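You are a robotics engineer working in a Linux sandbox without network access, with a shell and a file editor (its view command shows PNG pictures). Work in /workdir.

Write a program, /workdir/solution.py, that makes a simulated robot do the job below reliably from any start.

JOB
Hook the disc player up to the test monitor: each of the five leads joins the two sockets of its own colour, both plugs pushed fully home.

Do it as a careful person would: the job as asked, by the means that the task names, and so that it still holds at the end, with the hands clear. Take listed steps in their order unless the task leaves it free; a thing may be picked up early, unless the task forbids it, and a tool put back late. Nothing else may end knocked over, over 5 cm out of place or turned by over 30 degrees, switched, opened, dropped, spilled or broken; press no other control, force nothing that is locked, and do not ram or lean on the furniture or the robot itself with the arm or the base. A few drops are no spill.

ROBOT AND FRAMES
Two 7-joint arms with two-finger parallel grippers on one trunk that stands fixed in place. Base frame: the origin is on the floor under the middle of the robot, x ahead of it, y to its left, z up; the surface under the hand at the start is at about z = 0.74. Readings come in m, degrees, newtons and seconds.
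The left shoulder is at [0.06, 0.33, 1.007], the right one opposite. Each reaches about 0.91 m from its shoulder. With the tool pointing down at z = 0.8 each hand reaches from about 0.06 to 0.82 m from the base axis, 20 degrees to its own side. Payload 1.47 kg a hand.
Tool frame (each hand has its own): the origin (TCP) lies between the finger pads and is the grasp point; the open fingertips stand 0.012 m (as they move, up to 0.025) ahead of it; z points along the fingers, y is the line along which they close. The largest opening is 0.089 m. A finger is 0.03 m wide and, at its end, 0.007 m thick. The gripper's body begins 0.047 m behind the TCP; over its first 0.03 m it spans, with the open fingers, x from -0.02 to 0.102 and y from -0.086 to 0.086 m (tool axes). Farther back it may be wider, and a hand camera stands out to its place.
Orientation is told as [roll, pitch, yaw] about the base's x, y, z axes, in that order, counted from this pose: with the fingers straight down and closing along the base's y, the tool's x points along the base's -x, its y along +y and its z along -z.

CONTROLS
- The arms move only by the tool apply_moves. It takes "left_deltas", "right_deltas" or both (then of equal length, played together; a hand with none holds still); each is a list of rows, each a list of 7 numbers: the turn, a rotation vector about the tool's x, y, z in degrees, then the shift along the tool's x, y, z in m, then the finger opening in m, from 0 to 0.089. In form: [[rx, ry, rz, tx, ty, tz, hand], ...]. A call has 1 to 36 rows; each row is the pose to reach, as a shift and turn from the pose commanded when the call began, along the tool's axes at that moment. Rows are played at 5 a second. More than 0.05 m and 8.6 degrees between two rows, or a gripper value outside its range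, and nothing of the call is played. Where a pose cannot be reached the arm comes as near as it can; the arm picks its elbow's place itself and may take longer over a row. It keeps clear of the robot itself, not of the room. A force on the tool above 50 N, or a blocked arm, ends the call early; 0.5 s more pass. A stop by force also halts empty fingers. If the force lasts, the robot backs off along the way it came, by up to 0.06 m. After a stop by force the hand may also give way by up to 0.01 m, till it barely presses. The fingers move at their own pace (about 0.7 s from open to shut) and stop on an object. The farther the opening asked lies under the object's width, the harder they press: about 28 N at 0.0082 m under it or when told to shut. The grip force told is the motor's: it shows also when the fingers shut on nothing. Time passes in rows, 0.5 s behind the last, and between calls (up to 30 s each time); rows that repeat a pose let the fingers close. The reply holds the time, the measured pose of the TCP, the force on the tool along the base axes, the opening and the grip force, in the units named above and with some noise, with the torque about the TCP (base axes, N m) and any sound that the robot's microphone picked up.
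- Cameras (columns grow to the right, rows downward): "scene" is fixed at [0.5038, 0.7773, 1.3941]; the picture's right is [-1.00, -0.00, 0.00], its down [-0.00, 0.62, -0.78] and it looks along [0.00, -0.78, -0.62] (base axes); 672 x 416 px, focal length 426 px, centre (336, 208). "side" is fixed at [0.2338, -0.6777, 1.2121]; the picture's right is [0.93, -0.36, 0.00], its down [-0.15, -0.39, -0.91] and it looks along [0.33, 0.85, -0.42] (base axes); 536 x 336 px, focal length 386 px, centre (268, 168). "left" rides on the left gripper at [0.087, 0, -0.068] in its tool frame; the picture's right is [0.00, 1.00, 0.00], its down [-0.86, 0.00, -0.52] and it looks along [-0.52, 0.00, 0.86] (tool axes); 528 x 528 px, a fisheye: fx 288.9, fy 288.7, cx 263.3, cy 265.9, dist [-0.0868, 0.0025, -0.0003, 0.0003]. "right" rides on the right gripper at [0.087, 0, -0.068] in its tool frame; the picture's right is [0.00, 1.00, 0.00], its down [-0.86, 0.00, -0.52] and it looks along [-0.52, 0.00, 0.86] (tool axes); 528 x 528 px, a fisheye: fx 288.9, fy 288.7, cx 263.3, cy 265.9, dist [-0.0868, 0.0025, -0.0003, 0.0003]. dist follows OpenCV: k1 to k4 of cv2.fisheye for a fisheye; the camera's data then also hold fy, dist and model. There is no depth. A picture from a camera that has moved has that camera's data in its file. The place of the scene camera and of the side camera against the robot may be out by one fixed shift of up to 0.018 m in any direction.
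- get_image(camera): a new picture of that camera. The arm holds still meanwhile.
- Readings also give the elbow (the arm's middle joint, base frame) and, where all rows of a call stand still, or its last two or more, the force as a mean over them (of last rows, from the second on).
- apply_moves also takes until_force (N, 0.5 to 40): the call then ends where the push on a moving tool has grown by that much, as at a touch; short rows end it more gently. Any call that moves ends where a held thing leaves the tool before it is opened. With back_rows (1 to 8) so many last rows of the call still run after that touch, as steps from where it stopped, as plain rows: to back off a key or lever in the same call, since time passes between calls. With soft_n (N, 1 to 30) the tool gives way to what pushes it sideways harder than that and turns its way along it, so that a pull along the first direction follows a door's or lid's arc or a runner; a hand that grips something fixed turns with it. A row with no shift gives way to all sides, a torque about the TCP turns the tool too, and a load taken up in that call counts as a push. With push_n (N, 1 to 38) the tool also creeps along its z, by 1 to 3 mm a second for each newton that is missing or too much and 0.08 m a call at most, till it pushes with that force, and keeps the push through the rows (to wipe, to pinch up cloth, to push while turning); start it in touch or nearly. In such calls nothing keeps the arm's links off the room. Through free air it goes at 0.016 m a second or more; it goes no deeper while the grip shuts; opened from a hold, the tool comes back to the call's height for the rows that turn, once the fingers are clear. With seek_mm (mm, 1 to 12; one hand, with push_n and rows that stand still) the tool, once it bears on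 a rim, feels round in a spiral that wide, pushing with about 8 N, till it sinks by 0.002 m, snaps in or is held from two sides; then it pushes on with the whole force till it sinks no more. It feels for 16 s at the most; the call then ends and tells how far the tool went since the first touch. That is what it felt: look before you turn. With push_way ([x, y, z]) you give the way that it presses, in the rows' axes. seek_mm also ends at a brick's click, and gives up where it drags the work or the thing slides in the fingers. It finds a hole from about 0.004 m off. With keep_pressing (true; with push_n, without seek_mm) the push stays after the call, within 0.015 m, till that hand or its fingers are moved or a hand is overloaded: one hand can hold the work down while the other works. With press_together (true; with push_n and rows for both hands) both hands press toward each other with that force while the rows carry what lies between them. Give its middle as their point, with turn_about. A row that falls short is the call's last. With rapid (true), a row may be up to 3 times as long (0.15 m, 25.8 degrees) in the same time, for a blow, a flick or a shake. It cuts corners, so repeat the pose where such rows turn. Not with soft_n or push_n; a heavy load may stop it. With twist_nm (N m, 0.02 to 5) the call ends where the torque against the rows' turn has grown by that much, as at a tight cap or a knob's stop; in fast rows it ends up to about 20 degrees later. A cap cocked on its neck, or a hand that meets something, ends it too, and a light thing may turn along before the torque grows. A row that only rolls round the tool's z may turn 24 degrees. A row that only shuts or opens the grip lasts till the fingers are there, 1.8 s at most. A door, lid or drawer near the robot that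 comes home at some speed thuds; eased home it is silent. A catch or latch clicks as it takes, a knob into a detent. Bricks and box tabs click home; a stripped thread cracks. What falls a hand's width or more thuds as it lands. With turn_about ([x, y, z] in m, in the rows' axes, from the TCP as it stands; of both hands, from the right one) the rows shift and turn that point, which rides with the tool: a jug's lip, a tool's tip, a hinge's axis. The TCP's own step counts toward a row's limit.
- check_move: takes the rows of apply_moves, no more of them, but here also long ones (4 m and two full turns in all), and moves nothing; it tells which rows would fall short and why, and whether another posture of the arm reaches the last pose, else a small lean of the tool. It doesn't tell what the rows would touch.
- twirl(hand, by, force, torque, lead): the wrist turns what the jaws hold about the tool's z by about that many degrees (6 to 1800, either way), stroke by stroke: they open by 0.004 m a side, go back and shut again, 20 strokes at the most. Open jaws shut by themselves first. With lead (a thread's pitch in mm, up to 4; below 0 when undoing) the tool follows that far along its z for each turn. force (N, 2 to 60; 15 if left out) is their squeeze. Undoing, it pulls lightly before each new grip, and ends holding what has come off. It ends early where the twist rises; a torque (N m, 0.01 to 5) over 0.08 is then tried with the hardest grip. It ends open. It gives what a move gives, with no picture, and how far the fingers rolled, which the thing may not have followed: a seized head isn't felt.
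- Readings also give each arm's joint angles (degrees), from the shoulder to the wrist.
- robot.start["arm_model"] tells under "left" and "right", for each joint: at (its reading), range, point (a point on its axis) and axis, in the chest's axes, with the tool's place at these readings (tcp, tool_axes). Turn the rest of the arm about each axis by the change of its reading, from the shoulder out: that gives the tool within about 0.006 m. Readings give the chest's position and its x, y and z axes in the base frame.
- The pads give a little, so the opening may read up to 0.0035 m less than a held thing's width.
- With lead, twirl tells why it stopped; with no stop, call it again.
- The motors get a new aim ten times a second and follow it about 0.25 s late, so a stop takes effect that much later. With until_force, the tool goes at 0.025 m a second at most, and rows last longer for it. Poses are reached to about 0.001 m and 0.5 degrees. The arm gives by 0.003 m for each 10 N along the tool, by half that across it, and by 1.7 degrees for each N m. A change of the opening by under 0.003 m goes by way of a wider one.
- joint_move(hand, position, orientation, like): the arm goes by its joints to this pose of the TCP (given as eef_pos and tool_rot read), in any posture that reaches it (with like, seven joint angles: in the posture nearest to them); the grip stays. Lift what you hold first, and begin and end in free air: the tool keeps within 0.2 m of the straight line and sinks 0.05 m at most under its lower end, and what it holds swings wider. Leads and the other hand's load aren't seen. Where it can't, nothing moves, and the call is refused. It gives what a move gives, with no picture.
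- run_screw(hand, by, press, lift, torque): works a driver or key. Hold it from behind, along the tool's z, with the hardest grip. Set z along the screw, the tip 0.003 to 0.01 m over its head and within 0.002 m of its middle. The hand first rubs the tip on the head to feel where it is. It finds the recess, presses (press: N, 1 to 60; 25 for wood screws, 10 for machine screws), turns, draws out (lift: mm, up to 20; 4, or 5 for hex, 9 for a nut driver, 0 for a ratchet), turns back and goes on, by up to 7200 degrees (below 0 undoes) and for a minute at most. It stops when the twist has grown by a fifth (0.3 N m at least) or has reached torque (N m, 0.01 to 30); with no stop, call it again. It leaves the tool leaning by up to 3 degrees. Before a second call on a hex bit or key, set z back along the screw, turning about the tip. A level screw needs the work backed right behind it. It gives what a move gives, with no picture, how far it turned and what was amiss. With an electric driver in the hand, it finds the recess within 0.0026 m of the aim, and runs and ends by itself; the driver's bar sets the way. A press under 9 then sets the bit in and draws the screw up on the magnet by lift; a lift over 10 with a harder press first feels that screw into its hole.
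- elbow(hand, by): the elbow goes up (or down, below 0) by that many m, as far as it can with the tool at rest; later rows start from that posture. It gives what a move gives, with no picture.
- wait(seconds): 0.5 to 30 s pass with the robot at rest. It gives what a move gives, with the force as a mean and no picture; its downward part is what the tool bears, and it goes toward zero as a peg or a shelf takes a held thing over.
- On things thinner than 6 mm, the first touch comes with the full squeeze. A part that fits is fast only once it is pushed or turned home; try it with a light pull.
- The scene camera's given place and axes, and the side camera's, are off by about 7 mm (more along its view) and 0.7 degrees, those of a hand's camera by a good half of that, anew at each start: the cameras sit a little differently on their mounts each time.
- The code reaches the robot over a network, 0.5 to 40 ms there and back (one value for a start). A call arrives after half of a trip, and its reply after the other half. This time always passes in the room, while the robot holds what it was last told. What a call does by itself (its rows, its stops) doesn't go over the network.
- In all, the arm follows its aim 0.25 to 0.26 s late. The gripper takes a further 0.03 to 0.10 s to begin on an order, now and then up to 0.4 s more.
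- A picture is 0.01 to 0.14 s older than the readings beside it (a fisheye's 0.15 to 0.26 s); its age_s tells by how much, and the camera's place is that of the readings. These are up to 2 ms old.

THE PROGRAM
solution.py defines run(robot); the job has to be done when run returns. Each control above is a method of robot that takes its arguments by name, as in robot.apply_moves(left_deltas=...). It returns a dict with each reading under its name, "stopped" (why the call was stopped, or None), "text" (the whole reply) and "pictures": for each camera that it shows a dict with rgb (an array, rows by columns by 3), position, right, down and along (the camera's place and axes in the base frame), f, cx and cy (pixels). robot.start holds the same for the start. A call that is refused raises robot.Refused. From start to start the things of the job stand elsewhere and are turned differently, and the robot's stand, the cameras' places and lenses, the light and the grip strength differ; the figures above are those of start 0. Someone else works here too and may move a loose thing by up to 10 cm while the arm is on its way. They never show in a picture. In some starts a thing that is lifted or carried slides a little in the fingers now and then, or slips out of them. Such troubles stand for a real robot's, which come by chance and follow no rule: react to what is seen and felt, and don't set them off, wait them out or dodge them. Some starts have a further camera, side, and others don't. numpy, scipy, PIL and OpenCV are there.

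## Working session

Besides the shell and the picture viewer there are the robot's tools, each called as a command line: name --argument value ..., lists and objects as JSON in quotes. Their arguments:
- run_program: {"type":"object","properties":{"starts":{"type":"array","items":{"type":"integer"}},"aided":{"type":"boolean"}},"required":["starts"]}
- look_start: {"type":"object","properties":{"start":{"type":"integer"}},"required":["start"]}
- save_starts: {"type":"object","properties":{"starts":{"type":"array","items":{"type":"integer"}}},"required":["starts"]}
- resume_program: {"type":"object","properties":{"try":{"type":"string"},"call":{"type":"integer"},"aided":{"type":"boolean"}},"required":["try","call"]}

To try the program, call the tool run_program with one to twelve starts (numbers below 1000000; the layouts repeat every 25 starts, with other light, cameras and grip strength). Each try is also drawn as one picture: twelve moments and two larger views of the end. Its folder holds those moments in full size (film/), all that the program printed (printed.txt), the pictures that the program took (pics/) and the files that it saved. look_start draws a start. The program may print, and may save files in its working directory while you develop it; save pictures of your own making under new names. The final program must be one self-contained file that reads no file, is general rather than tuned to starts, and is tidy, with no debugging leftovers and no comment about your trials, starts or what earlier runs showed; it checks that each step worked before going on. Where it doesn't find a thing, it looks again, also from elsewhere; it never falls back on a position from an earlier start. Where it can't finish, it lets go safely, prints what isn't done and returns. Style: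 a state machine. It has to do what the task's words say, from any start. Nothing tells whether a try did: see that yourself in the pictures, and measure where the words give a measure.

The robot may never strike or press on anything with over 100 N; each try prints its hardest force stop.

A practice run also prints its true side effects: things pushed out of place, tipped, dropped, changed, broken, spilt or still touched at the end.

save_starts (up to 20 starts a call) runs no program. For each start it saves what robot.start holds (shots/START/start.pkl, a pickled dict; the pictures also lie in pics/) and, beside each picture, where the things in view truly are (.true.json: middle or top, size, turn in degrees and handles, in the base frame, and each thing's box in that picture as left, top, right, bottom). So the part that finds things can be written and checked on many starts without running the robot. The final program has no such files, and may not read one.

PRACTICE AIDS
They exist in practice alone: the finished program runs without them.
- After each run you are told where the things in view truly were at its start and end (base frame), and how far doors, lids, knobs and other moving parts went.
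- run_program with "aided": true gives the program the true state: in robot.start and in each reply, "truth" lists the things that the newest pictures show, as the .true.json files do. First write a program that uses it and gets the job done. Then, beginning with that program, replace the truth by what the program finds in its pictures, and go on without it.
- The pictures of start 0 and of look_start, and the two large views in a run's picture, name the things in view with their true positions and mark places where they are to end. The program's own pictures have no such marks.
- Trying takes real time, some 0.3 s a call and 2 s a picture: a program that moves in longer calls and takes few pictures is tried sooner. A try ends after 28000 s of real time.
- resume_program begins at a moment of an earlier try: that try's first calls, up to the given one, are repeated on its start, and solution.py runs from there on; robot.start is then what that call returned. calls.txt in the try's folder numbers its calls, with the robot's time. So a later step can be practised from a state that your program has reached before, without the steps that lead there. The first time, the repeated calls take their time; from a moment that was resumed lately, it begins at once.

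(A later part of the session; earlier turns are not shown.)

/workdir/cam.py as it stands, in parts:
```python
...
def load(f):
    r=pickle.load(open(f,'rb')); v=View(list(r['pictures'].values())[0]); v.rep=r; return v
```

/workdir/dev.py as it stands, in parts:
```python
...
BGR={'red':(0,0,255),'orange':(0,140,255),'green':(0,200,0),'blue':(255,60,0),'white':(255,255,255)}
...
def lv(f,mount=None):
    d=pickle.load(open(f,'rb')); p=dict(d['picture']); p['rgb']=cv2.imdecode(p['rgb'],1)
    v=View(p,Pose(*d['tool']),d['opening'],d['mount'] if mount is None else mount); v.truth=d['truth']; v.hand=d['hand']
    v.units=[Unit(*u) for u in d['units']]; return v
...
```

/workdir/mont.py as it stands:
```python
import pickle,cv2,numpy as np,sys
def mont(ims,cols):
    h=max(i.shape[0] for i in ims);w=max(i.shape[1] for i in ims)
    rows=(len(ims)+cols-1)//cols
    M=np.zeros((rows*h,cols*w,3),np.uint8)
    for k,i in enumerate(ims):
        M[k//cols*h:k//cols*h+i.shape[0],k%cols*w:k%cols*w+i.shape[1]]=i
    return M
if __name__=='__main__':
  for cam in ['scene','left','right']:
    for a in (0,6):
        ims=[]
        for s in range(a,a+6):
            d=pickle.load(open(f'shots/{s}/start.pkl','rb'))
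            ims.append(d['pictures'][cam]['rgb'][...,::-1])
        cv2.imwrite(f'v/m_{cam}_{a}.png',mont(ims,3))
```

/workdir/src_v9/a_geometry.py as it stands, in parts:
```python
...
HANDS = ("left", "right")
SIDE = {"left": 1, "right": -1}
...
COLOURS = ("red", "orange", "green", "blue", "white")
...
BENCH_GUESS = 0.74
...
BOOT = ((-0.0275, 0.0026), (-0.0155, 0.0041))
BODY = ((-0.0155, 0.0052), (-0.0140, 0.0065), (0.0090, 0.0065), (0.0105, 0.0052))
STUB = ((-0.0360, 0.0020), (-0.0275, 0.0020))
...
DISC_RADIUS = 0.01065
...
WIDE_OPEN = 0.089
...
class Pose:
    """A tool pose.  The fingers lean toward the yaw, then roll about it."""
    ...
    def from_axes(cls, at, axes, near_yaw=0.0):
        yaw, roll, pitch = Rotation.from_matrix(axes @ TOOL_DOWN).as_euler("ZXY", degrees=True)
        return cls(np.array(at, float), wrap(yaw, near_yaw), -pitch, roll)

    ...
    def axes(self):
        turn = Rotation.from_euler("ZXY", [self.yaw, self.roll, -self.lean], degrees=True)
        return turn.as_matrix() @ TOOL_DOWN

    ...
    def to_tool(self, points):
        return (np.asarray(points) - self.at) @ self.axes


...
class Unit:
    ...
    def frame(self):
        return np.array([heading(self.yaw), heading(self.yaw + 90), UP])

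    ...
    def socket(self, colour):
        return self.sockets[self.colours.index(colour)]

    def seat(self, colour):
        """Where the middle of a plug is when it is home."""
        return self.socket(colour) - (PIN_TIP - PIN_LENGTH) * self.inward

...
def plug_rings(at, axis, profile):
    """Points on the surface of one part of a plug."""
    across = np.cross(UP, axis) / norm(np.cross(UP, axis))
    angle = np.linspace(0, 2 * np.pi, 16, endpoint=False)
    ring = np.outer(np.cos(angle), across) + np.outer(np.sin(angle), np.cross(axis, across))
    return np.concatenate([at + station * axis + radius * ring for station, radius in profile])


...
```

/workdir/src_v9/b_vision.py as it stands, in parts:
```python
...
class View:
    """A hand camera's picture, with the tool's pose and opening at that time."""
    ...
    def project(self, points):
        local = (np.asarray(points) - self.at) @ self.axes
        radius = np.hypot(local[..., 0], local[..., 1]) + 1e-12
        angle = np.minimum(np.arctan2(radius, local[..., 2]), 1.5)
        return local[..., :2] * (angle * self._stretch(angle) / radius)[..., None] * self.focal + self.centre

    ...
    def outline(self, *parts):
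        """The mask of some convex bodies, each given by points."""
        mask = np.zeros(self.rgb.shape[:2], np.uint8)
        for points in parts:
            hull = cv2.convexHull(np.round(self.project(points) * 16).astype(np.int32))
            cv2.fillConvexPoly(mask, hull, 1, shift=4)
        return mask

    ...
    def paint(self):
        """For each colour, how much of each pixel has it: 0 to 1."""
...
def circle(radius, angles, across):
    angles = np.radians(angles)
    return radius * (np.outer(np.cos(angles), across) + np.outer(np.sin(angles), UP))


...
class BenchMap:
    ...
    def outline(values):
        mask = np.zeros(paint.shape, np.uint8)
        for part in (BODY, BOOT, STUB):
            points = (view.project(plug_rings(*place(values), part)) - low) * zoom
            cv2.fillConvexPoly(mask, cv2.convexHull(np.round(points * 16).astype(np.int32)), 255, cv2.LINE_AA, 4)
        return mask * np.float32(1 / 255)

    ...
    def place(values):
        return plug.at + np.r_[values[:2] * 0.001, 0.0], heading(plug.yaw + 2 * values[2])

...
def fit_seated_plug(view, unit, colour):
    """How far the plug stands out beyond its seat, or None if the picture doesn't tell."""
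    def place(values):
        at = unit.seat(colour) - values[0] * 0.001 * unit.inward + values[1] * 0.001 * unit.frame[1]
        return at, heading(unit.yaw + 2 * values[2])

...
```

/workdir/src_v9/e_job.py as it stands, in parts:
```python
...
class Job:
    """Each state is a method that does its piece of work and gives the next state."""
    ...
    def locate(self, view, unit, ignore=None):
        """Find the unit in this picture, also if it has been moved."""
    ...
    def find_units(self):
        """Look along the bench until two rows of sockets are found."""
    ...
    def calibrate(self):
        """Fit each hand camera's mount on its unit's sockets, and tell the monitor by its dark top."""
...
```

View /workdir/v/b.png

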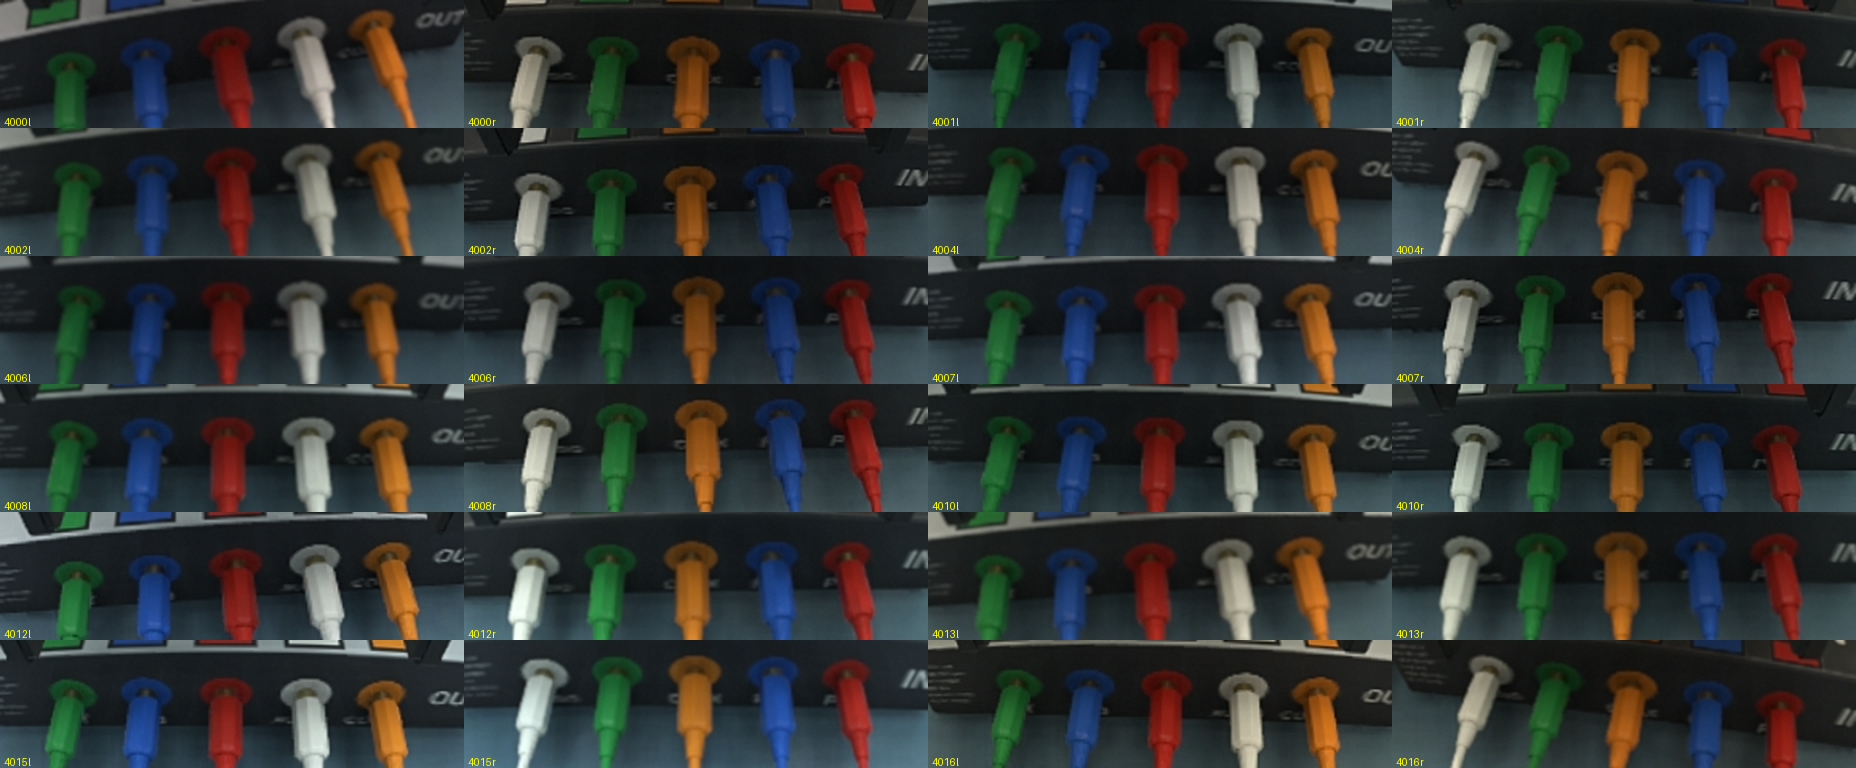

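```bash
cd /workdir && grep -n "^def \|^class \|    def " src/b_vision.py; sed -n '/^def fit_seated_plug/,/^def socket_is/p' src/b_vision.py; sed -n '/^class View/,/^class /p' src/b_vision.py | head -120; cat endsheet.py; cat t18.py | head -60
```

```text
7:class View:
10:    def __init__(self, picture, tool, opening, mount):
21:    def remount(self, mount):
26:    def _stretch(self, angle):
29:    def project(self, points):
35:    def camera_rays(self, pixels):
43:    def sample(self, image, points, outside=0.0):
48:    def sample_pixels(image, pixels, outside=0.0):
51:    def outline(self, *parts):
60:    def clear(self):
79:    def bench_colour(self):
85:    def tones(self):
94:    def paint(self):
109:    def value(self):
112:    def disc(self, unit, colour):
116:    def seated_plugs(self, unit, colours):
124:def circle(radius, angles, across):
129:def search_unit(view, near, reach, colours=None):
158:def edges(view, image, lines):
167:def rim_rays(view, unit, slack, ignore=None):
190:def rim_errors(view, unit, rays, owners):
197:def track_unit(view, unit, slack=0.008, ignore=None):
202:    def errors(guess):
219:def finger_rays(views):
225:    def contrast(lines):
229:    def corner(sign):
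241:def finger_errors(view, rays):
249:def fit_mount(views, unit, height=None):
254:    def errors(guess):
272:def disc_paint(view, unit, index, colour):
278:def read_row(views, unit):
280:    def worst_rim(trial):
301:def patch(along, across):
306:def laid_out(points, at, yaw):
310:class BenchMap:
316:    def __init__(self, views, units, bench, low, high):
342:    def bench_shown(view, units):
352:    def under_cables(self, view, units, points):
365:    def without_specks(mask, least):
369:    def distance_to(self, mask):
372:    def sample(self, image, points, outside=0.0):
376:    def lead(self, colour, near=None):
386:    def others(self, colour):
390:    def find_plugs(self, colour):
418:    def has_cable(self, plug):
427:def fit_plug(view, colour, place, count, pull=None, ignore=None):
443:    def outline(values):
452:    def cost(values):
464:def refine_plug(view, plug):
466:    def place(values):
474:def fit_seated_plug(view, unit, colour):
476:    def place(values):
486:def socket_is_empty(view, unit, colour):
def fit_seated_plug(view, unit, colour):
    """How far the plug stands out beyond its seat, or None if the picture doesn't tell."""
    def place(values):
        at = unit.seat(colour) - values[0] * 0.001 * unit.inward + values[1] * 0.001 * unit.frame[1]
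        return at, heading(unit.yaw + 2 * values[2])

    ignore = view.disc(unit, colour) | (1 - view.clear)
    values, score = fit_plug(view, colour, place, 3, np.array([0, 0.002, 0.002]), ignore)
    log("seated", colour, values.round(2), round(score, 2))  #DEV
    return values[0] * 0.001 if score > 0.75 and abs(values[1]) < 3 else None


def socket_is_empty(view, unit, colour):
class View:
    """A hand camera's picture, with the tool's pose and opening at that time."""

    def __init__(self, picture, tool, opening, mount):
        self.rgb = np.asarray(picture["rgb"])
        self.tool, self.opening = tool, opening
        self.focal = np.array([picture["f"], picture.get("fy", picture["f"])])
        self.centre = np.array([picture["cx"], picture["cy"]])
        self.dist = np.array(picture["dist"])
        self.given_at = np.array(picture["position"], float)
        given = np.array([picture["right"], picture["down"], picture["along"]], float).T
        self.given_axes = Rotation.from_matrix(given).as_matrix()
        self.remount(mount)

    def remount(self, mount):
        """Correct the camera's given place by a shift and a turn in its own axes."""
        self.at = self.given_at + self.given_axes @ mount[:3]
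        self.axes = self.given_axes @ Rotation.from_rotvec(mount[3:]).as_matrix()

    def _stretch(self, angle):
        return np.polyval(np.r_[self.dist[::-1], 1.0], angle * angle)

    def project(self, points):
        local = (np.asarray(points) - self.at) @ self.axes
        radius = np.hypot(local[..., 0], local[..., 1]) + 1e-12
        angle = np.minimum(np.arctan2(radius, local[..., 2]), 1.5)
        return local[..., :2] * (angle * self._stretch(angle) / radius)[..., None] * self.focal + self.centre

    def camera_rays(self, pixels):
        flat = (np.asarray(pixels) - self.centre) / self.focal
        radius = np.linalg.norm(flat, axis=-1) + 1e-12
        angle = radius
        for _ in range(12):
            angle = radius / self._stretch(angle)
        return np.concatenate([flat * (np.sin(angle) / radius)[..., None], np.cos(angle)[..., None]], -1)

    def sample(self, image, points, outside=0.0):
        """The image's values where these points show."""
        return self.sample_pixels(image, self.project(points), outside)

    @staticmethod
    def sample_pixels(image, pixels, outside=0.0):
        return ndimage.map_coordinates(image, [pixels[..., 1], pixels[..., 0]], np.float32, order=1, cval=outside)

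    def outline(self, *parts):
        """The mask of some convex bodies, each given by points."""
        mask = np.zeros(self.rgb.shape[:2], np.uint8)
        for points in parts:
            hull = cv2.convexHull(np.round(self.project(points) * 16).astype(np.int32))
            cv2.fillConvexPoly(mask, hull, 1, shift=4)
        return mask

    @cached_property
    def clear(self):
        """1 where the picture shows the room, 0 on the gripper and off the lens."""
        half, tip = self.opening / 2, finger_tip(self.opening)
        parts = []
        for sign in (1, -1):
            section = (((0, tip), (0.007, tip), (0, tip - 0.047), (0.007, tip - 0.047)),
                       ((0, tip - 0.018), (0.013, tip - 0.018), (0, tip - 0.05), (0.013, tip - 0.05)),
                       ((0.002, tip - 0.042), (0.016, tip - 0.042), (0.034, tip - 0.066), (0.002, tip - 0.08),
                        (0.05, tip - 0.08)))
            for shape in section:
                parts.append(self.tool.to_base([[x, sign * (half + y), z] for y, z in shape
                                                for x in (-FINGER_HALF_WIDTH, FINGER_HALF_WIDTH)]))
        hidden = self.outline(*parts)
        rows, columns = np.indices(hidden.shape)
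        hidden[np.hypot(columns - self.centre[0], rows - self.centre[1]) > 0.97 * self.focal[0]] = 1
        hidden[rows > self.centre[1] + 0.56 * self.focal[1]] = 1
        return 1 - cv2.dilate(hidden, np.ones((5, 5), np.uint8))

    @cached_property
    def bench_colour(self):
        height, width = self.rgb.shape[:2]
        patch = self.rgb[height // 8:height // 2:2, width // 5:4 * width // 5:2].reshape(-1, 3)
        return np.maximum(np.median(patch, axis=0), 10.0)

    @cached_property
    def tones(self):
        """Hue, saturation and brightness, all counted from the bench's colour."""
        even = cv2.GaussianBlur(self.rgb.astype(np.float32), (0, 0), 0.6) / self.bench_colour
        warm = even[..., 0] - (even[..., 1] + even[..., 2]) / 2
        yellow = (even[..., 1] - even[..., 2]) * 0.866
        bright = even.mean(axis=2)
        return np.degrees(np.arctan2(yellow, warm)), np.hypot(warm, yellow) / (bright + 0.05), bright

    @cached_property
    def paint(self):
        """For each colour, how much of each pixel has it: 0 to 1."""
        hue, saturation, bright = self.tones
        lit = np.clip((bright - 0.12) / 0.08, 0, 1)
        maps = {colour: (hue > low) * (hue <= high) * lit * np.clip(saturation / edge - 0.5, 0, 1)
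                for colour, (low, high, edge) in PAINT.items()}
        glare = min(1.7, float(np.mean(255.0 / self.bench_colour)))
        pale = (saturation < 0.5) & (hue > -25) & (hue < 60)
        shining = np.clip(2 * (bright - 1) / (glare - 1) - 0.5, 0, 1) * (saturation > 0.1)
        fringe = cv2.dilate((saturation > 0.6).astype(np.uint8), np.ones((5, 5), np.uint8))
        shaded = np.clip((saturation - 0.13) / 0.1, 0, 1) * np.clip((bright - 0.5) / 0.25, 0, 1) * (1 - fringe)
        maps["white"] = pale * np.maximum(shining, shaded)
        return {colour: amount.astype(np.float32) for colour, amount in maps.items()}

    @cached_property
    def value(self):
        return self.rgb.max(axis=2).astype(np.float32)

    def disc(self, unit, colour):
        """The mask of a socket's disc, with a margin."""
        return self.outline(unit.socket(colour) + circle(DISC_RADIUS + 0.002, np.arange(0, 360, 20), unit.frame[1]))

    def seated_plugs(self, unit, colours):
        """The mask of these plugs, sitting in the unit."""
        return self.outline(*[plug_rings(unit.seat(colour), unit.inward, part)
                              for colour in colours for part in (BODY, BOOT)])


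# ---------------------------------------------------------------- sockets

def circle(radius, angles, across):
    angles = np.radians(angles)
    return radius * (np.outer(np.cos(angles), across) + np.outer(np.sin(angles), UP))
import glob,os,sys
from PIL import Image, ImageDraw
ds=sorted(glob.glob('/workdir/runs/'+sys.argv[1]+'*'))
W,H=464,128
sheet=Image.new('RGB',(W*4,H*6))
for i,d in enumerate(ds):
    for k,h in enumerate(('left','right')):
        f=sorted(glob.glob(d+f'/pics/*{h}.png'))[-1]
        im=Image.open(f).convert('RGB').crop((119,245,409,325)).rotate(180).resize((W,H),Image.LANCZOS); ImageDraw.Draw(im).text((4,H-12),d.split('start')[1]+h[0],fill='yellow')
        n=2*i+k; sheet.paste(im,((n%4)*W,(n//4)*H))
sheet.save('/workdir/v/b.png')
# planner on saved lookouts: t18.py run:view ...
from dev import *
import dev
dev.log=lambda *a:None
ims=[]
for a in sys.argv[1:]:
    r,n=a.split(':'); n=n.split('-'); d=glob.glob('runs/'+r)[-1]
    idx=range(int(n[0])-1,int(n[-1])+1)
    vs=[lv(f'{d}/v{i:03d}.pkl') for i in idx]; U=dict(zip(HANDS,vs[-1].units)); mid=np.mean([u.centre for u in U.values()],0)
    t=time.time(); m=BenchMap(vs,U.values(),mid[2]-SOCKET_HEIGHT,mid-[0.45,0.56,0],mid+[0.14,0.56,0])
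    jb=Job.__new__(Job); jb.units=U; jb.phantoms=[]; P={c:list(filter(jb.believable,m.find_plugs(c)))[:sum(c not in u.plugged for u in U.values())] for c in COLOURS if any(c not in u.plugged for u in U.values())}
    t1=time.time(); pl=Planner(m,U,P,[]); s=pl.next_step()
    print(a,'%.1f %.1f'%(t1-t,time.time()-t1),' '.join(e.colour[0]+e.hand[0]+'?'*(e.plug is None)+'C'*bool(pl.cornered(e))+'H'*(not pl.plug_in(e))+'!'*int(pl.would_cover(e)) for e in sorted(pl.ends,key=pl.rank)),'=>',s and (s.colour,s.hand,s.hold.name,'UNDER'*bool(s.under_unit)))
    im=drawmap(m,[p for c in P for p in P[c]]); im[m.overhead[::-1,::-1]&~np.any(list(m.mask.values()),0)[::-1,::-1]]=(130,130,0)
    px=lambda p:tuple((np.array(m.seen.shape)-1-(p[:2]-m.low)/m.CELL)[::-1].astype(int))
    if s:
        cv2.circle(im,px(s.at),12,(255,0,255),3)
        if s.to: cv2.arrowedLine(im,px(s.at),px(s.to.at),(255,0,255),2); cv2.line(im,px(s.to.at),px(s.to.at+0.04*heading(s.to.yaw)),(255,255,0),2)
    im=cv2.resize(im[40:520,60:-60],None,fx=0.5,fy=0.5,interpolation=cv2.INTER_AREA); cv2.putText(im,a,(5,20),0,0.6,(0,255,255),2); ims.append(im)
cv2.imwrite('v/a.png',mont(ims,3))
```

```bash
cd /workdir && sed -n 195,217p src/b_vision.py; sed -n 425,500p src/b_vision.py; cat dev.py; cat devlog.py; cat build.py; grep -n "PAINT\|^BODY\|^BOOT\|^PIN\|^PLUG" src/a_geometry.py src/b_vision.py | head -20; cat conv.py
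```

```text
def track_unit(view, unit, slack=0.008, ignore=None):
    """Bring the unit's place up to date from one picture.  False if it isn't where it was."""
    trial = Unit(unit.centre, unit.yaw, unit.colours, unit.has_screen, unit.plugged)
    start = np.r_[unit.centre[:2], unit.yaw]

    def errors(guess):
        trial.centre, trial.yaw = np.r_[guess[:2], unit.centre[2]], guess[2]
        return np.r_[rim_errors(view, trial, rays, owners) / 0.0003, (guess - start) / [0.01, 0.01, 1.0]]

    for reach in (slack, 0.002):
        rays, owners = rim_rays(view, trial, reach, ignore)
        if len(owners) < 25:
            return False
        fit = least_squares(errors, np.r_[trial.centre[:2], trial.yaw], x_scale=[0.001, 0.001, 0.5], loss="soft_l1")
        close = np.abs(errors(fit.x)[:-3]) < 2.5
    seen = [i for i in range(5) if np.sum(close & (owners == i)) >= 8]
    if close.mean() < 0.7 or sum(disc_paint(view, trial, i, unit.colours[i]) > 0.2 for i in seen) < 2:
        return False
    unit.centre, unit.yaw = trial.centre, float(trial.yaw)
    return True



def fit_plug(view, colour, place, count, pull=None, ignore=None):
    """Match a plug's outline to the picture.

    place(values) gives the plug's middle and axis for so many values, which start at 0 and are
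    scaled like millimetres.  Gives the values, and how well the outline fits: up to 1.
    """
    zoom = 3
    at, axis = place(np.zeros(count))
    around = view.project(plug_rings(at, axis, ((-0.05, 0.018), (0.03, 0.018))))
    low, high = np.floor(around.min(0)), np.ceil(around.max(0))
    columns, rows = (low[k] + np.arange(int(high[k] - low[k]) * zoom) / zoom for k in (0, 1))
    pixels = np.stack(np.meshgrid(columns, rows), -1)
    paint = view.sample_pixels(view.paint[colour], pixels)
    counts = view.sample_pixels(np.ones_like(view.value) if ignore is None else 1.0 - ignore, pixels)
    vote = (2 * paint - 1) * counts

    def outline(values):
        mask = np.zeros(paint.shape, np.uint8)
        for part in (BODY, BOOT, STUB):
            points = (view.project(plug_rings(*place(values), part)) - low) * zoom
            cv2.fillConvexPoly(mask, cv2.convexHull(np.round(points * 16).astype(np.int32)), 255, cv2.LINE_AA, 4)
        return mask * np.float32(1 / 255)

    area = max(float((outline(np.zeros(count)) * counts).sum()), 1.0)

    def cost(values):
        return -float((outline(values) * vote).sum()) / area + (0 if pull is None else np.sum(pull * values ** 2))

    values = np.zeros(count)
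    for size in (2.5, 0.8):
        simplex = values + np.vstack([np.zeros(count), size * np.eye(count)])
        values = minimize(cost, values, method="Nelder-Mead",
                          options={"initial_simplex": simplex, "xatol": 0.05, "fatol": 1e-4}).x
    mask = outline(values) * counts
    return values, float((mask * paint).sum() / max(mask.sum(), 1.0))


def refine_plug(view, plug):
    """A loose plug's exact place, from a picture taken close by."""
    def place(values):
        return plug.at + np.r_[values[:2] * 0.001, 0.0], heading(plug.yaw + 2 * values[2])

    values, score = fit_plug(view, plug.colour, place, 3)
    at, axis = place(values)
    return Plug(plug.colour, at, yaw_of(axis), score)


def fit_seated_plug(view, unit, colour):
    """How far the plug stands out beyond its seat, or None if the picture doesn't tell."""
    def place(values):
        at = unit.seat(colour) - values[0] * 0.001 * unit.inward + values[1] * 0.001 * unit.frame[1]
        return at, heading(unit.yaw + 2 * values[2])

    ignore = view.disc(unit, colour) | (1 - view.clear)
    values, score = fit_plug(view, colour, place, 3, np.array([0, 0.002, 0.002]), ignore)
    log("seated", colour, values.round(2), round(score, 2))  #DEV
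    return values[0] * 0.001 if score > 0.75 and abs(values[1]) < 3 else None


def socket_is_empty(view, unit, colour):
    """Whether the part of the disc's rim shows that a plug would hide."""
    spokes = circle(1.0, np.arange(0, 360, 10), unit.frame[1])
    inside, outside = (unit.socket(colour) + (DISC_RADIUS + step) * spokes for step in (-0.0025, 0.003))
    plug = view.seated_plugs(unit, [colour]) * view.clear
    hidden = (view.sample(plug, inside) > 0.99) & (view.sample(plug, outside) > 0.99)
    shows = view.sample(view.value, inside[hidden]) > 1.45 * view.sample(view.value, outside[hidden]) + 6
    log("empty?", colour, int(shows.sum()), len(shows))  #DEV
    return len(shows) >= 3 and shows.mean() > 0.7


import glob,pickle,json,sys,time
src=''.join(open(f).read() for f in sorted(glob.glob('/workdir/src/*.py')))
def log(*a): print(*a)
exec(compile(src,'all','exec'))
from mont import mont
def pview(f,mount=np.zeros(6),w=0.089):
    r=pickle.load(open(f,'rb')); h=list(r['pictures'])[0]
    v=View(r['pictures'][h],Pose.from_axes(*r['tool'][h]),w,mount); v.rep=r; return v
BGR={'red':(0,0,255),'orange':(0,140,255),'green':(0,200,0),'blue':(255,60,0),'white':(255,255,255)}
def drawmap(m,plugs=()):
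    im=np.zeros(m.seen.shape+(3,),np.uint8); im[m.seen]=70; im[m.bulky]=(110,40,110)
    for c in COLOURS: im[m.mask[c]]=BGR[c]
    for p in plugs:
        a=((p.at[:2]-m.low)/m.CELL)[::-1]; b=a+35*p.axis[:2][::-1]
        cv2.line(im,tuple(a.astype(int)),tuple(b.astype(int)),(0,255,255),1); cv2.circle(im,tuple(a.astype(int)),20,(0,255,255),1)
    return im[::-1,::-1].copy()
def lv(f,mount=None):
    d=pickle.load(open(f,'rb')); p=dict(d['picture']); p['rgb']=cv2.imdecode(p['rgb'],1)
    v=View(p,Pose(*d['tool']),d['opening'],d['mount'] if mount is None else mount); v.truth=d['truth']; v.hand=d['hand']
    v.units=[Unit(*u) for u in d['units']]; return v
def sheet(d,idx,cols=4,scale=1.0,out='v/a.png'):
    ims=[]
    for i in idx:
        v=lv(f'{d}/v{i:03d}.pkl'); im=cv2.resize(v.rgb[::-1,::-1,::-1],None,fx=scale,fy=scale,interpolation=cv2.INTER_AREA if scale<1 else cv2.INTER_CUBIC).copy(); cv2.putText(im,f'{i}{v.hand[0]}',(5,25),0,0.8,(0,255,255),2); ims.append(im)
    cv2.imwrite(out,mont(ims,cols))
import pickle as _pk, time as _tm
_LOG=open('log.txt','w'); _T0=_tm.time()
def log(*a):
    _LOG.write(' '.join(str(np.round(x,4)) if isinstance(x,(np.ndarray,float,np.floating)) else str(x) for x in a)+'\n'); _LOG.flush()
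class _Spy:
    def __init__(s,robot): s.r=robot; s.start=robot.start; s.Refused=robot.Refused; s.n=0; s.calls=0; s.truth=None
    def __getattr__(s,k):
        f=getattr(s.r,k)
        def g(**kw):
            r=f(**kw); s.calls+=1
            if k=='get_image': s.truth=r.get('truth'); return r
            hs=[h for h in HANDS if h+'_deltas' in kw or kw.get('hand')==h]
            ex=[l for l in r['text'].split('\n') if not l.startswith(('left_','right_','time','chest','left joints','right joints'))]
            log('   #%d t=%.1f'%(s.calls,r['time']),k[:5],{a:b for a,b in kw.items() if not a.endswith('deltas')} or '',*['%s n%d %s %s F%s w%.4f'%(h[0],len(kw.get(h+'_deltas',[])),r[h+'_eef_pos'],r[h+'_tool_rot'],r.get(h+'_mean force',r[h+'_force']),r[h+'_width']) for h in hs],ex or '')
            return r
        return g
_look=Rig.look; _init=Rig.__init__
def _newinit(s,robot): _init(s,_Spy(robot))
def _newlook(s,hand):
    v=_look(s,hand); R=s.robot
    d=dict(hand=hand,picture=dict(rgb=cv2.imencode('.png',v.rgb)[1],f=v.focal[0],fy=v.focal[1],cx=v.centre[0],cy=v.centre[1],dist=v.dist,position=v.given_at,right=v.given_axes[:,0],down=v.given_axes[:,1],along=v.given_axes[:,2]),tool=(v.tool.at,*v.tool.angles),opening=v.opening,mount=s.mount[hand],truth=R.truth,units=[(u.centre,u.yaw,u.colours,u.has_screen,set(u.plugged)) for u in getattr(s,'dev_units',{}).values()])
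    _pk.dump(d,open('v%03d.pkl'%R.n,'wb')); log('   #%d VIEW'%R.calls,R.n,hand,'real %.0f'%(_tm.time()-_T0),[round(x) for x in s.reading[hand+'_joint angles']],round(s.reading[hand+'_elbow'][2],2)); v.number=R.n; R.n+=1
    return v
Rig.__init__=_newinit; Rig.look=_newlook

import sys as _sys
def _traced(name,tag):
    f=getattr(Job,name)
    def g(s,*a):
        fr=_sys._getframe(1); k=fr.f_code.co_name
        if k!='lay_down': log(tag,'%s+%d'%(k,fr.f_lineno-fr.f_code.co_firstlineno))
        return f(s,*a)
    setattr(Job,name,g)
_traced('give_up_grip','GIVE UP'); _traced('back_out','BACK OUT')
_CAP=3300
_plan=Job.plan
def _capped(s):
    if _tm.time()-_T0>_CAP or s.rig.reading['time']-s.robot.start['time']>1100:
        print('DEV CAP'); return State.DONE
    return _plan(s)
Job.plan=_capped
_run=Job.run
def _guarded(s):
    try: _run(s)
    except Exception:
        import traceback; log(traceback.format_exc()); print(traceback.format_exc())
    print('sim',s.rig.reading['time'],'real',round(_tm.time()-_T0),dict((k.name,v) for k,v in s.rounds.items()))
Job.run=_guarded
import glob,sys,re
# build.py dev [extra.py] | final
src=''.join(open(f).read() for f in sorted(glob.glob('/workdir/src/*.py')))
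if sys.argv[1]=='final':
    src=''.join(l for l in src.splitlines(True) if not l.rstrip().endswith('#DEV')).rstrip()+'\n'
else:
    src+='\n'+open('/workdir/devlog.py').read()+''.join(open(f).read() for f in sys.argv[2:])
compile(src,'solution.py','exec')
open('/workdir/solution.py','w').write(src); print(len(src.splitlines()),'lines')
src/a_geometry.py:30:BOOT = ((-0.0275, 0.0026), (-0.0155, 0.0041))
src/a_geometry.py:31:BODY = ((-0.0155, 0.0052), (-0.0140, 0.0065), (0.0090, 0.0065), (0.0105, 0.0052))
src/a_geometry.py:33:PIN_TIP = 0.0275
src/a_geometry.py:34:PIN_LENGTH = 0.012
src/a_geometry.py:35:PLUG_RADIUS = 0.0063
src/b_vision.py:4:PAINT = {"red": (-14, 12.5, 0.62), "orange": (12.5, 44, 0.62), "green": (85, 155, 0.27), "blue": (-165, -105, 0.34)}
src/b_vision.py:99:                for colour, (low, high, edge) in PAINT.items()}
# conv.py RUN 'view:left plugged:right plugged' ... : make vNNN.pkl (numbered as cs.py, from 1) for a final-build run
from dev import *
import dev, json, os
from PIL import Image
d=glob.glob('runs/'+sys.argv[1]+'*')[0]
ref=lv(sorted(glob.glob('runs/022_*/v012.pkl'))[0])
cam_at=ref.tool.to_tool(ref.given_at); cam_axes=ref.tool.axes.T@ref.given_axes
fs=[f for f in sorted(glob.glob(d+'/pics/*.png')) if not os.path.basename(f).startswith('000')]
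def view(n,opening,mount):
    f=fs[n-1]; j=json.load(open(f[:-3]+'json')); j['rgb']=np.array(Image.open(f).convert('RGB')); hand='left' if 'left' in f else 'right'
    g=Rotation.from_matrix(np.array([j['right'],j['down'],j['along']]).T).as_matrix(); axes=g@cam_axes.T
    v=View(j,Pose.from_axes(np.array(j['position'])-axes@cam_at,axes,85*SIDE[hand]),opening,mount[hand]); v.hand=hand; return v
class R:
    n=0; mount={h:np.zeros(6) for h in HANDS}
    def look(s,hand): s.n+=1; return view(s.n,WIDE_OPEN,s.mount)
    def move_both(s,*a,**k): return True
job=Job.__new__(Job); job.rig=R(); job.units={}; job.bench=BENCH_GUESS; job.rounds=Counter(); job.travel=lambda *a,**k:None
print(job.find_units(),job.calibrate(),job.rig.n)
names={c[0]:c for c in COLOURS}
for a in sys.argv[2:]:
    ns,l,r,*o=a.split(':')
    for h,p in zip(HANDS,(l,r)): job.units[h].plugged={names[c] for c in p}
    ns=ns.split('-')
    for n in range(int(ns[0]),int(ns[-1])+1):
        v=view(n,float(o[0]) if o else WIDE_OPEN,job.rig.mount)
        if not o or o[0]=='0.023': print(n,job.locate(v,job.units[v.hand]),job.units[v.hand].centre.round(4))
        pickle.dump(dict(hand=v.hand,picture=dict(rgb=cv2.imencode('.png',v.rgb)[1],f=v.focal[0],fy=v.focal[1],cx=v.centre[0],cy=v.centre[1],dist=v.dist,position=v.given_at,right=v.given_axes[:,0],down=v.given_axes[:,1],along=v.given_axes[:,2]),tool=(v.tool.at,*v.tool.angles),opening=v.opening,mount=job.rig.mount[v.hand],truth=None,units=[(u.centre,u.yaw,u.colours,u.has_screen,set(u.plugged)) for u in job.units.values()]),open(d+'/v%03d.pkl'%n,'wb'))
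```

```bash
cd /workdir && cat ends.py; nproc; cat > t40.py <<'E'
# cache the final check views (with fitted mount and unit) of final-build runs
from dev import *
import dev, json, os
from PIL import Image
from multiprocessing import Pool
dev.log=lambda *a:None
ref=lv(sorted(glob.glob('runs/022_*/v012.pkl'))[0])
cam_at=ref.tool.to_tool(ref.given_at); cam_axes=ref.tool.axes.T@ref.given_axes
def one(d):
    if os.path.exists(d+'/end_right.pkl'): return
    fs=[f for f in sorted(glob.glob(d+'/pics/*.png')) if not os.path.basename(f).startswith('000')]
    def view(n,opening,mount):
        f=fs[n-1]; j=json.load(open(f[:-3]+'json')); j['rgb']=np.array(Image.open(f).convert('RGB')); hand='left' if 'left' in f else 'right'
        g=Rotation.from_matrix(np.array([j['right'],j['down'],j['along']]).T).as_matrix(); axes=g@cam_axes.T
        v=View(j,Pose.from_axes(np.array(j['position'])-axes@cam_at,axes,85*SIDE[hand]),opening,mount[hand]); v.hand=hand; return v
    class R:
        n=0; mount={h:np.zeros(6) for h in HANDS}
        def look(s,hand): s.n+=1; return view(s.n,WIDE_OPEN,s.mount)
        def move_both(s,*a,**k): return True
    job=Job.__new__(Job); job.rig=R(); job.units={}; job.bench=BENCH_GUESS; job.rounds=Counter(); job.travel=lambda *a,**k:None
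    job.find_units(); job.calibrate()
    for n in (len(fs)-1,len(fs)):
        v=view(n,WIDE_OPEN,job.rig.mount); u=job.units[v.hand]; u.plugged=set(COLOURS)
        if not job.locate(v,u): print(d,v.hand,'not located'); continue
        pickle.dump(dict(hand=v.hand,picture=dict(rgb=cv2.imencode('.png',v.rgb)[1],f=v.focal[0],fy=v.focal[1],cx=v.centre[0],cy=v.centre[1],dist=v.dist,position=v.given_at,right=v.given_axes[:,0],down=v.given_axes[:,1],along=v.given_axes[:,2]),tool=(v.tool.at,*v.tool.angles),opening=v.opening,mount=job.rig.mount[v.hand],truth=None,units=[(u.centre,u.yaw,u.colours,u.has_screen,set(u.plugged))]),open(d+'/end_%s.pkl'%v.hand,'wb'))
ds=[d for r in sys.argv[1:] for d in sorted(glob.glob('runs/'+r+'_*'))]
with Pool(4) as p: p.map(one,ds,1)
E
time OMP_NUM_THREADS=1 python3 t40.py 029 030 031 034 035
cat > t41.py <<'E'
from dev import *
import dev
dev.log=lambda *a:None
R={c:[] for c in COLOURS}
for f in sorted(glob.glob('runs/*/end_*.pkl')):
    v=lv(f); u=v.units[0]
    for c in COLOURS:
        p=fit_seated_plug(v,u,c); R[c].append(np.nan if p is None else p*1000)
        if p is None or p>0.002: print(f,c,p)
for c in R: a=np.array(R[c]); print(c,np.nanmean(a).round(2),np.nanstd(a).round(2),np.nanmin(a).round(2),np.nanmax(a).round(2),np.isnan(a).sum())
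E
python3 t41.py
```

```text
import sys,numpy as np
for l in open(sys.argv[1]):
    v=l.split(); p=np.array(v[1:],float).reshape(5,2,2); out=[]
    for k in (0,1):
        q=p[:,k]; q=q[np.argsort(q[:,1])]; c=q-q.mean(0); u=np.linalg.svd(c)[2]
        out.append("off-line %.1f mm, pitch %.1f-%.1f, yaw %.1f"%(np.abs(c@u[1]).max()*1e3,*(np.array([np.abs(np.diff(c@u[0])).min(),np.abs(np.diff(c@u[0])).max()])*1e3),np.degrees(np.arctan(-u[0][0]/u[0][1]))))
    print(v[0],' | '.join(out))
2
runs/030_start2019/end_right.pkl orange 0.002064299193675264
runs/034_start3003/end_left.pkl blue 0.0020188099046726123
runs/034_start3018/end_left.pkl red None
runs/034_start3018/end_left.pkl orange None
runs/034_start3018/end_left.pkl green None
runs/034_start3018/end_left.pkl blue None
runs/034_start3018/end_left.pkl white None
runs/035_start4001/end_left.pkl blue 0.0022514466755612743
runs/035_start4002/end_left.pkl blue 0.0027313129317438085
runs/035_start4004/end_left.pkl blue 0.0024725740493638736
runs/035_start4006/end_left.pkl green 0.002668685648953663
runs/035_start4006/end_left.pkl blue 0.0034880292289598876
runs/035_start4006/end_left.pkl white 0.0021508704051825833
red -0.31 0.55 -1.17 1.56 1
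orange -0.09 0.78 -3.85 2.06 1
green 0.49 0.57 -1.33 2.67 1
blue 0.51 0.87 -1.15 3.49 1
white -0.95 0.86 -2.96 2.15 1
real	0m53.814s
user	1m43.071s
sys	0m2.428s
```

```bash
cd /workdir && cat > t42.py <<'E'
from dev import *
import dev
ims=[]
for a in sys.argv[1:]:
    r,h=a.split(':'); v=lv(glob.glob('runs/'+r+'/end_'+h+'.pkl')[0]); u=v.units[0]; print(a,u.centre,u.yaw,v.bench_colour)
    Z=5; x0,y0,x1,y1=150,225,390,325
    im=cv2.resize(v.rgb[y0:y1,x0:x1,::-1],None,fx=Z,fy=Z,interpolation=cv2.INTER_CUBIC); im=np.clip(im*1.4,0,255).astype(np.uint8)
    px=lambda P:np.round(((v.project(P)-[x0,y0]+0.5)*Z-0.5)*16).astype(np.int32)
    for c in COLOURS:
        fit_seated_plug(v,u,c)
        for part in (BODY,BOOT): cv2.polylines(im,[cv2.convexHull(px(plug_rings(u.seat(c),u.inward,part)))],True,(0,255,255),1,cv2.LINE_AA,4)
        cv2.polylines(im,[px(u.socket(c)+circle(DISC_RADIUS,np.arange(0,360,10),u.frame[1]))],True,(255,0,255),1,cv2.LINE_AA,4)
    p=sum(v.paint[c][...,None]*np.array(BGR[c]) for c in COLOURS); p=cv2.resize(np.clip(p,0,255).astype(np.uint8)[y0:y1,x0:x1],None,fx=Z,fy=Z,interpolation=cv2.INTER_NEAREST)
    for c in COLOURS:
        for part in (BODY,BOOT): cv2.polylines(p,[cv2.convexHull(px(plug_rings(u.seat(c),u.inward,part)))],True,(0,255,255),1,cv2.LINE_AA,4)
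    ims+= [cv2.resize(i[::-1,::-1],None,fx=0.75,fy=0.75,interpolation=cv2.INTER_AREA) for i in (im,p)]
cv2.imwrite('v/a.png',mont(ims,2))
E
python3 t42.py 035_start4006:left 035_start4002:left 034_start3018:left
```

```text
035_start4006:left [0.71685624 0.12715446 0.77254887] 0.38498216281523495 [ 78.  99. 109.]
seated red [ 1.56 -0.5   0.8 ] 0.96
seated orange [ 0.59 -0.24 -0.91] 0.96
seated green [ 2.67  0.05 -0.2 ] 0.95
seated blue [3.49 0.05 1.27] 0.96
seated white [ 2.15 -0.55 -0.52] 0.95
035_start4002:left [0.68379779 0.13495051 0.7721726 ] 4.513951637065798 [ 82. 102. 107.]
seated red [ 0.44 -0.35  0.01] 0.96
seated orange [ 0.29 -0.42 -0.27] 0.96
seated green [0.96 0.42 0.95] 0.96
seated blue [2.73 0.02 0.9 ] 0.95
seated white [ 0.98 -0.69 -0.66] 0.95
034_start3018:left [0.69804181 0.30548619 0.77234996] -3.3692411698560334 [104. 128. 135.]
seated red [-8.93 -4.15  1.16] 0.96
seated orange [-13.37  -4.1    0.61] 0.97
seated green [-6.17 -3.63  1.85] 0.96
seated blue [-7.08 -3.72  1.76] 0.96
seated white [-10.4   -4.21   0.76] 0.96
```

View /workdir/v/a.png

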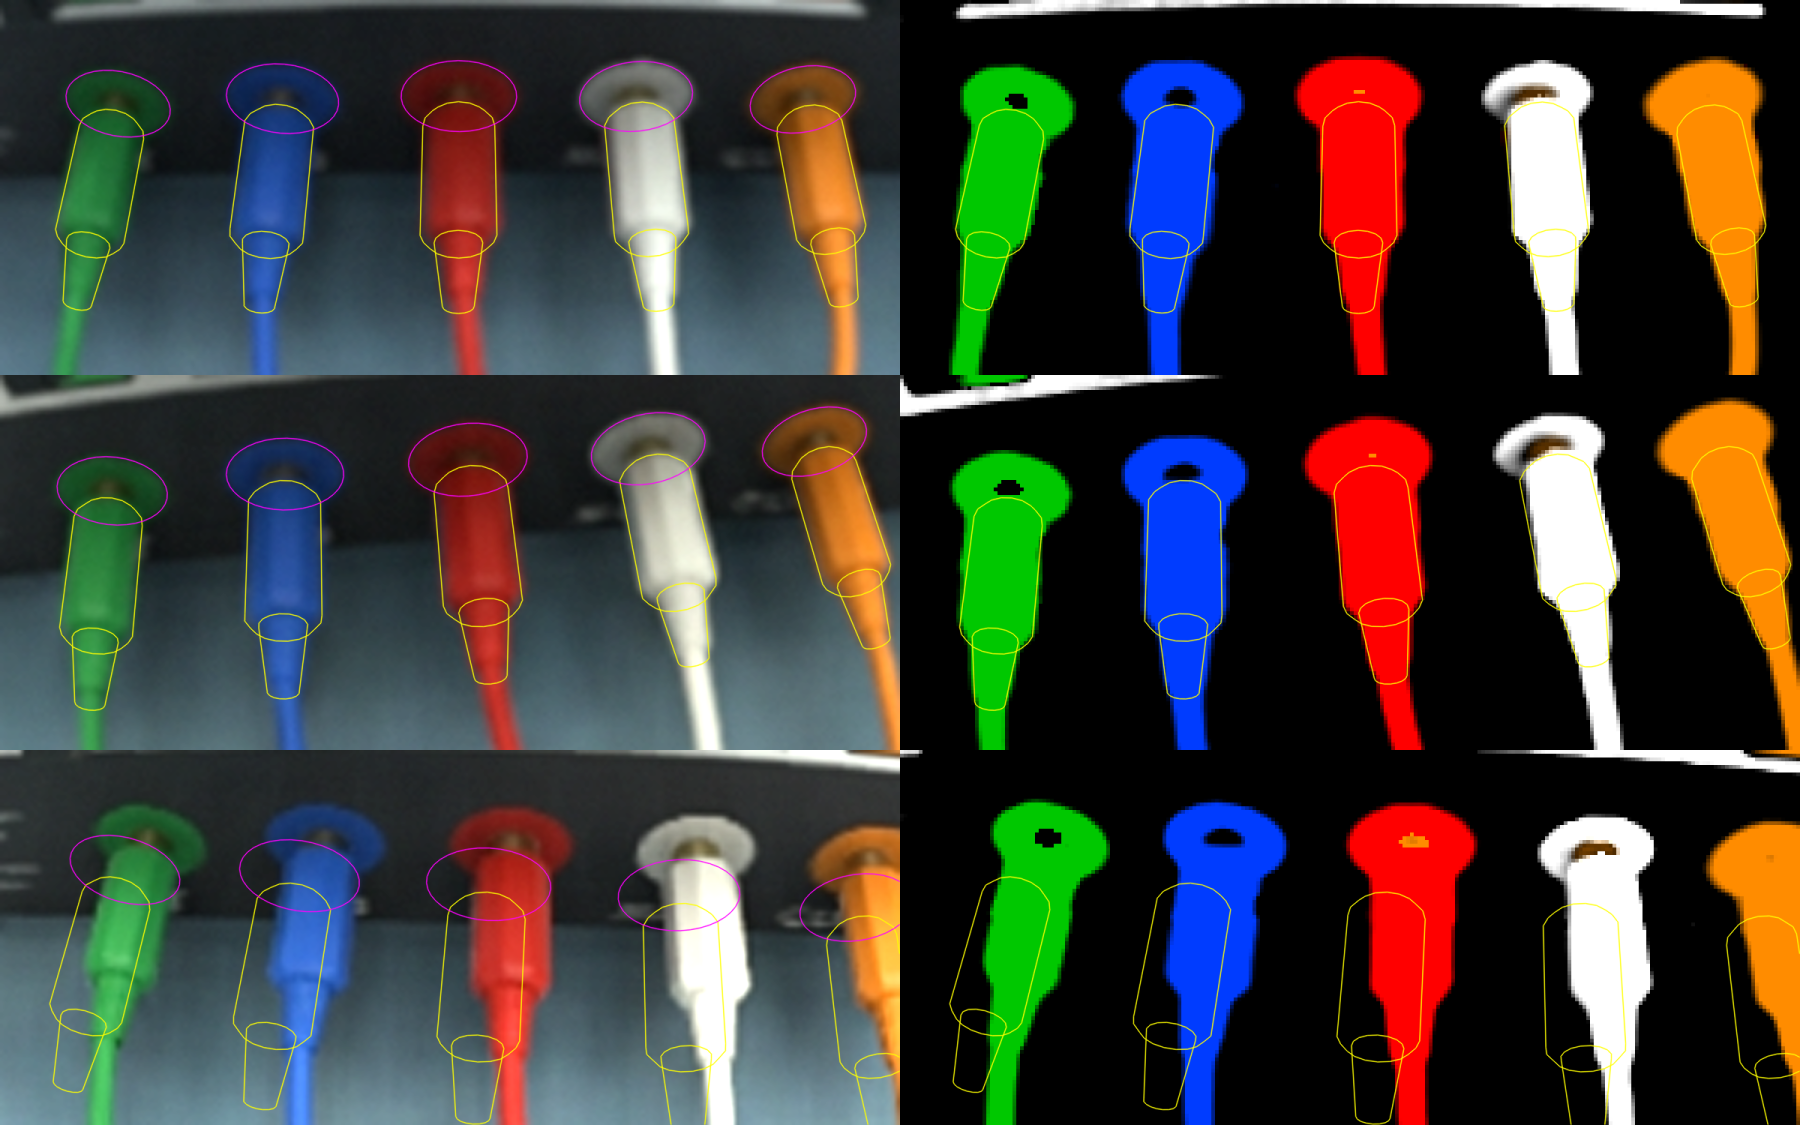

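```bash
cd /workdir && grep -n "STUB" src/*.py; sed -n '/^def plug_rings/,/^def /p' src/a_geometry.py; python3 - <<'E'
import re
p='src/b_vision.py'; s=open(p).read()
s=s.replace('''    scaled like millimetres.  Gives the values, and how well the outline fits: up to 1.
    """
''','''    scaled like millimetres.  Gives the values, and how well the outline fits: up to 1.
    One more value is fitted along with them: how much the picture's blur swells the outline.
    """
''')
s=s.replace('''        for part in (BODY, BOOT, STUB):
            points = (view.project(plug_rings(*place(values), part)) - low) * zoom
''','''        for part in (BODY, BOOT, STUB):
            swollen = part + 0.0003 * values[-1] * np.sign(part)
            points = (view.project(plug_rings(*place(values), swollen)) - low) * zoom
''')
s=s.replace('''    area = max(float((outline(np.zeros(count)) * counts).sum()), 1.0)

    def cost(values):
        return -float((outline(values) * vote).sum()) / area + (0 if pull is None else np.sum(pull * values ** 2))

    values = np.zeros(count)
    for size in (2.5, 0.8):
        simplex = values + np.vstack([np.zeros(count), size * np.eye(count)])
''','''    values = np.zeros(count + 1)
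    area = max(float((outline(values) * counts).sum()), 1.0)

    def cost(values):
        return -float((outline(values) * vote).sum()) / area + np.sum(np.r_[np.zeros(count) if pull is None else pull, SW] * values ** 2)

    for size in (2.5, 0.8):
        simplex = np.vstack([values, values + size * np.eye(count + 1)])
''')
s=s.replace("PAINT = {","SW=0.002\nPAINT = {")
open(p,'w').write(s)
E
cat > t41.py <<'E'
from dev import *
import dev
from multiprocessing import Pool
dev.log=lambda *a:None
def one(f):
    v=lv(f); u=v.units[0]; c0=u.centre.copy(); out=[]
    for off in (0,0.004,0.008):
        u.centre=c0+off*u.inward
        out.append([np.nan if p is None else p*1000 for p in (fit_seated_plug(v,u,c) for c in COLOURS)])
    return out
fs=[f for f in sorted(glob.glob('runs/*/end_*.pkl')) if '3018/end_left' not in f]
for sw in sys.argv[1:]:
    dev.SW=float(sw); t=time.time()
    with Pool(2) as p: A=np.array(p.map(one,fs))
    print('SW',sw,'%.0f s'%(time.time()-t))
    for k,off in enumerate((0,4,8)):
        print(off,' | '.join('%s %.2f+-%.2f [%.1f,%.1f] n%d'%(c[0],np.nanmean(a),np.nanstd(a),np.nanmin(a),np.nanmax(a),np.isnan(a).sum()) for c,a in zip(COLOURS,A[:,k].T)))
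E
OMP_NUM_THREADS=1 python3 t41.py 10 0.002
```

```text
src/a_geometry.py:32:STUB = ((-0.0360, 0.0020), (-0.0275, 0.0020))
src/b_vision.py:445:        for part in (BODY, BOOT, STUB):
def plug_rings(at, axis, profile):
    """Points on the surface of one part of a plug."""
    across = np.cross(UP, axis) / norm(np.cross(UP, axis))
    angle = np.linspace(0, 2 * np.pi, 16, endpoint=False)
    ring = np.outer(np.cos(angle), across) + np.outer(np.sin(angle), np.cross(axis, across))
    return np.concatenate([at + station * axis + radius * ring for station, radius in profile])


def finger_tip(opening):
SW 10 91 s
0 r -0.31+-0.55 [-1.2,1.7] n0 | o -0.09+-0.77 [-3.9,1.8] n0 | g 0.50+-0.59 [-1.4,2.6] n0 | b 0.52+-0.84 [-1.1,3.6] n0 | w -0.95+-0.85 [-2.8,2.0] n0
4 r 3.40+-0.44 [2.6,4.9] n0 | o 3.48+-0.69 [0.1,5.0] n0 | g 3.87+-0.34 [3.0,4.8] n0 | b 3.95+-0.52 [2.8,5.9] n0 | w 2.89+-0.72 [1.2,4.9] n0
8 r 6.66+-0.57 [2.0,7.9] n0 | o 6.70+-0.65 [3.0,7.8] n0 | g 7.04+-0.25 [6.4,7.6] n0 | b 7.16+-0.42 [5.4,8.6] n0 | w 6.39+-0.67 [2.5,7.5] n0
SW 0.002 79 s
0 r -0.83+-0.32 [-1.6,0.8] n0 | o -0.75+-0.70 [-4.5,0.4] n0 | g -0.76+-0.25 [-1.4,-0.1] n0 | b -0.52+-0.42 [-2.1,0.6] n0 | w -0.60+-0.50 [-1.8,1.3] n0
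4 r 2.77+-0.31 [2.1,4.8] n0 | o 2.74+-0.70 [-0.9,3.6] n0 | g 2.82+-0.23 [2.2,3.4] n0 | b 3.06+-0.33 [1.6,4.0] n0 | w 3.08+-0.36 [2.2,4.3] n0
8 r 5.80+-0.42 [2.2,6.6] n0 | o 5.72+-0.67 [2.6,6.5] n0 | g 5.81+-0.46 [1.5,6.5] n0 | b 6.10+-0.31 [4.8,8.1] n0 | w 6.38+-0.48 [2.6,7.3] n0
```

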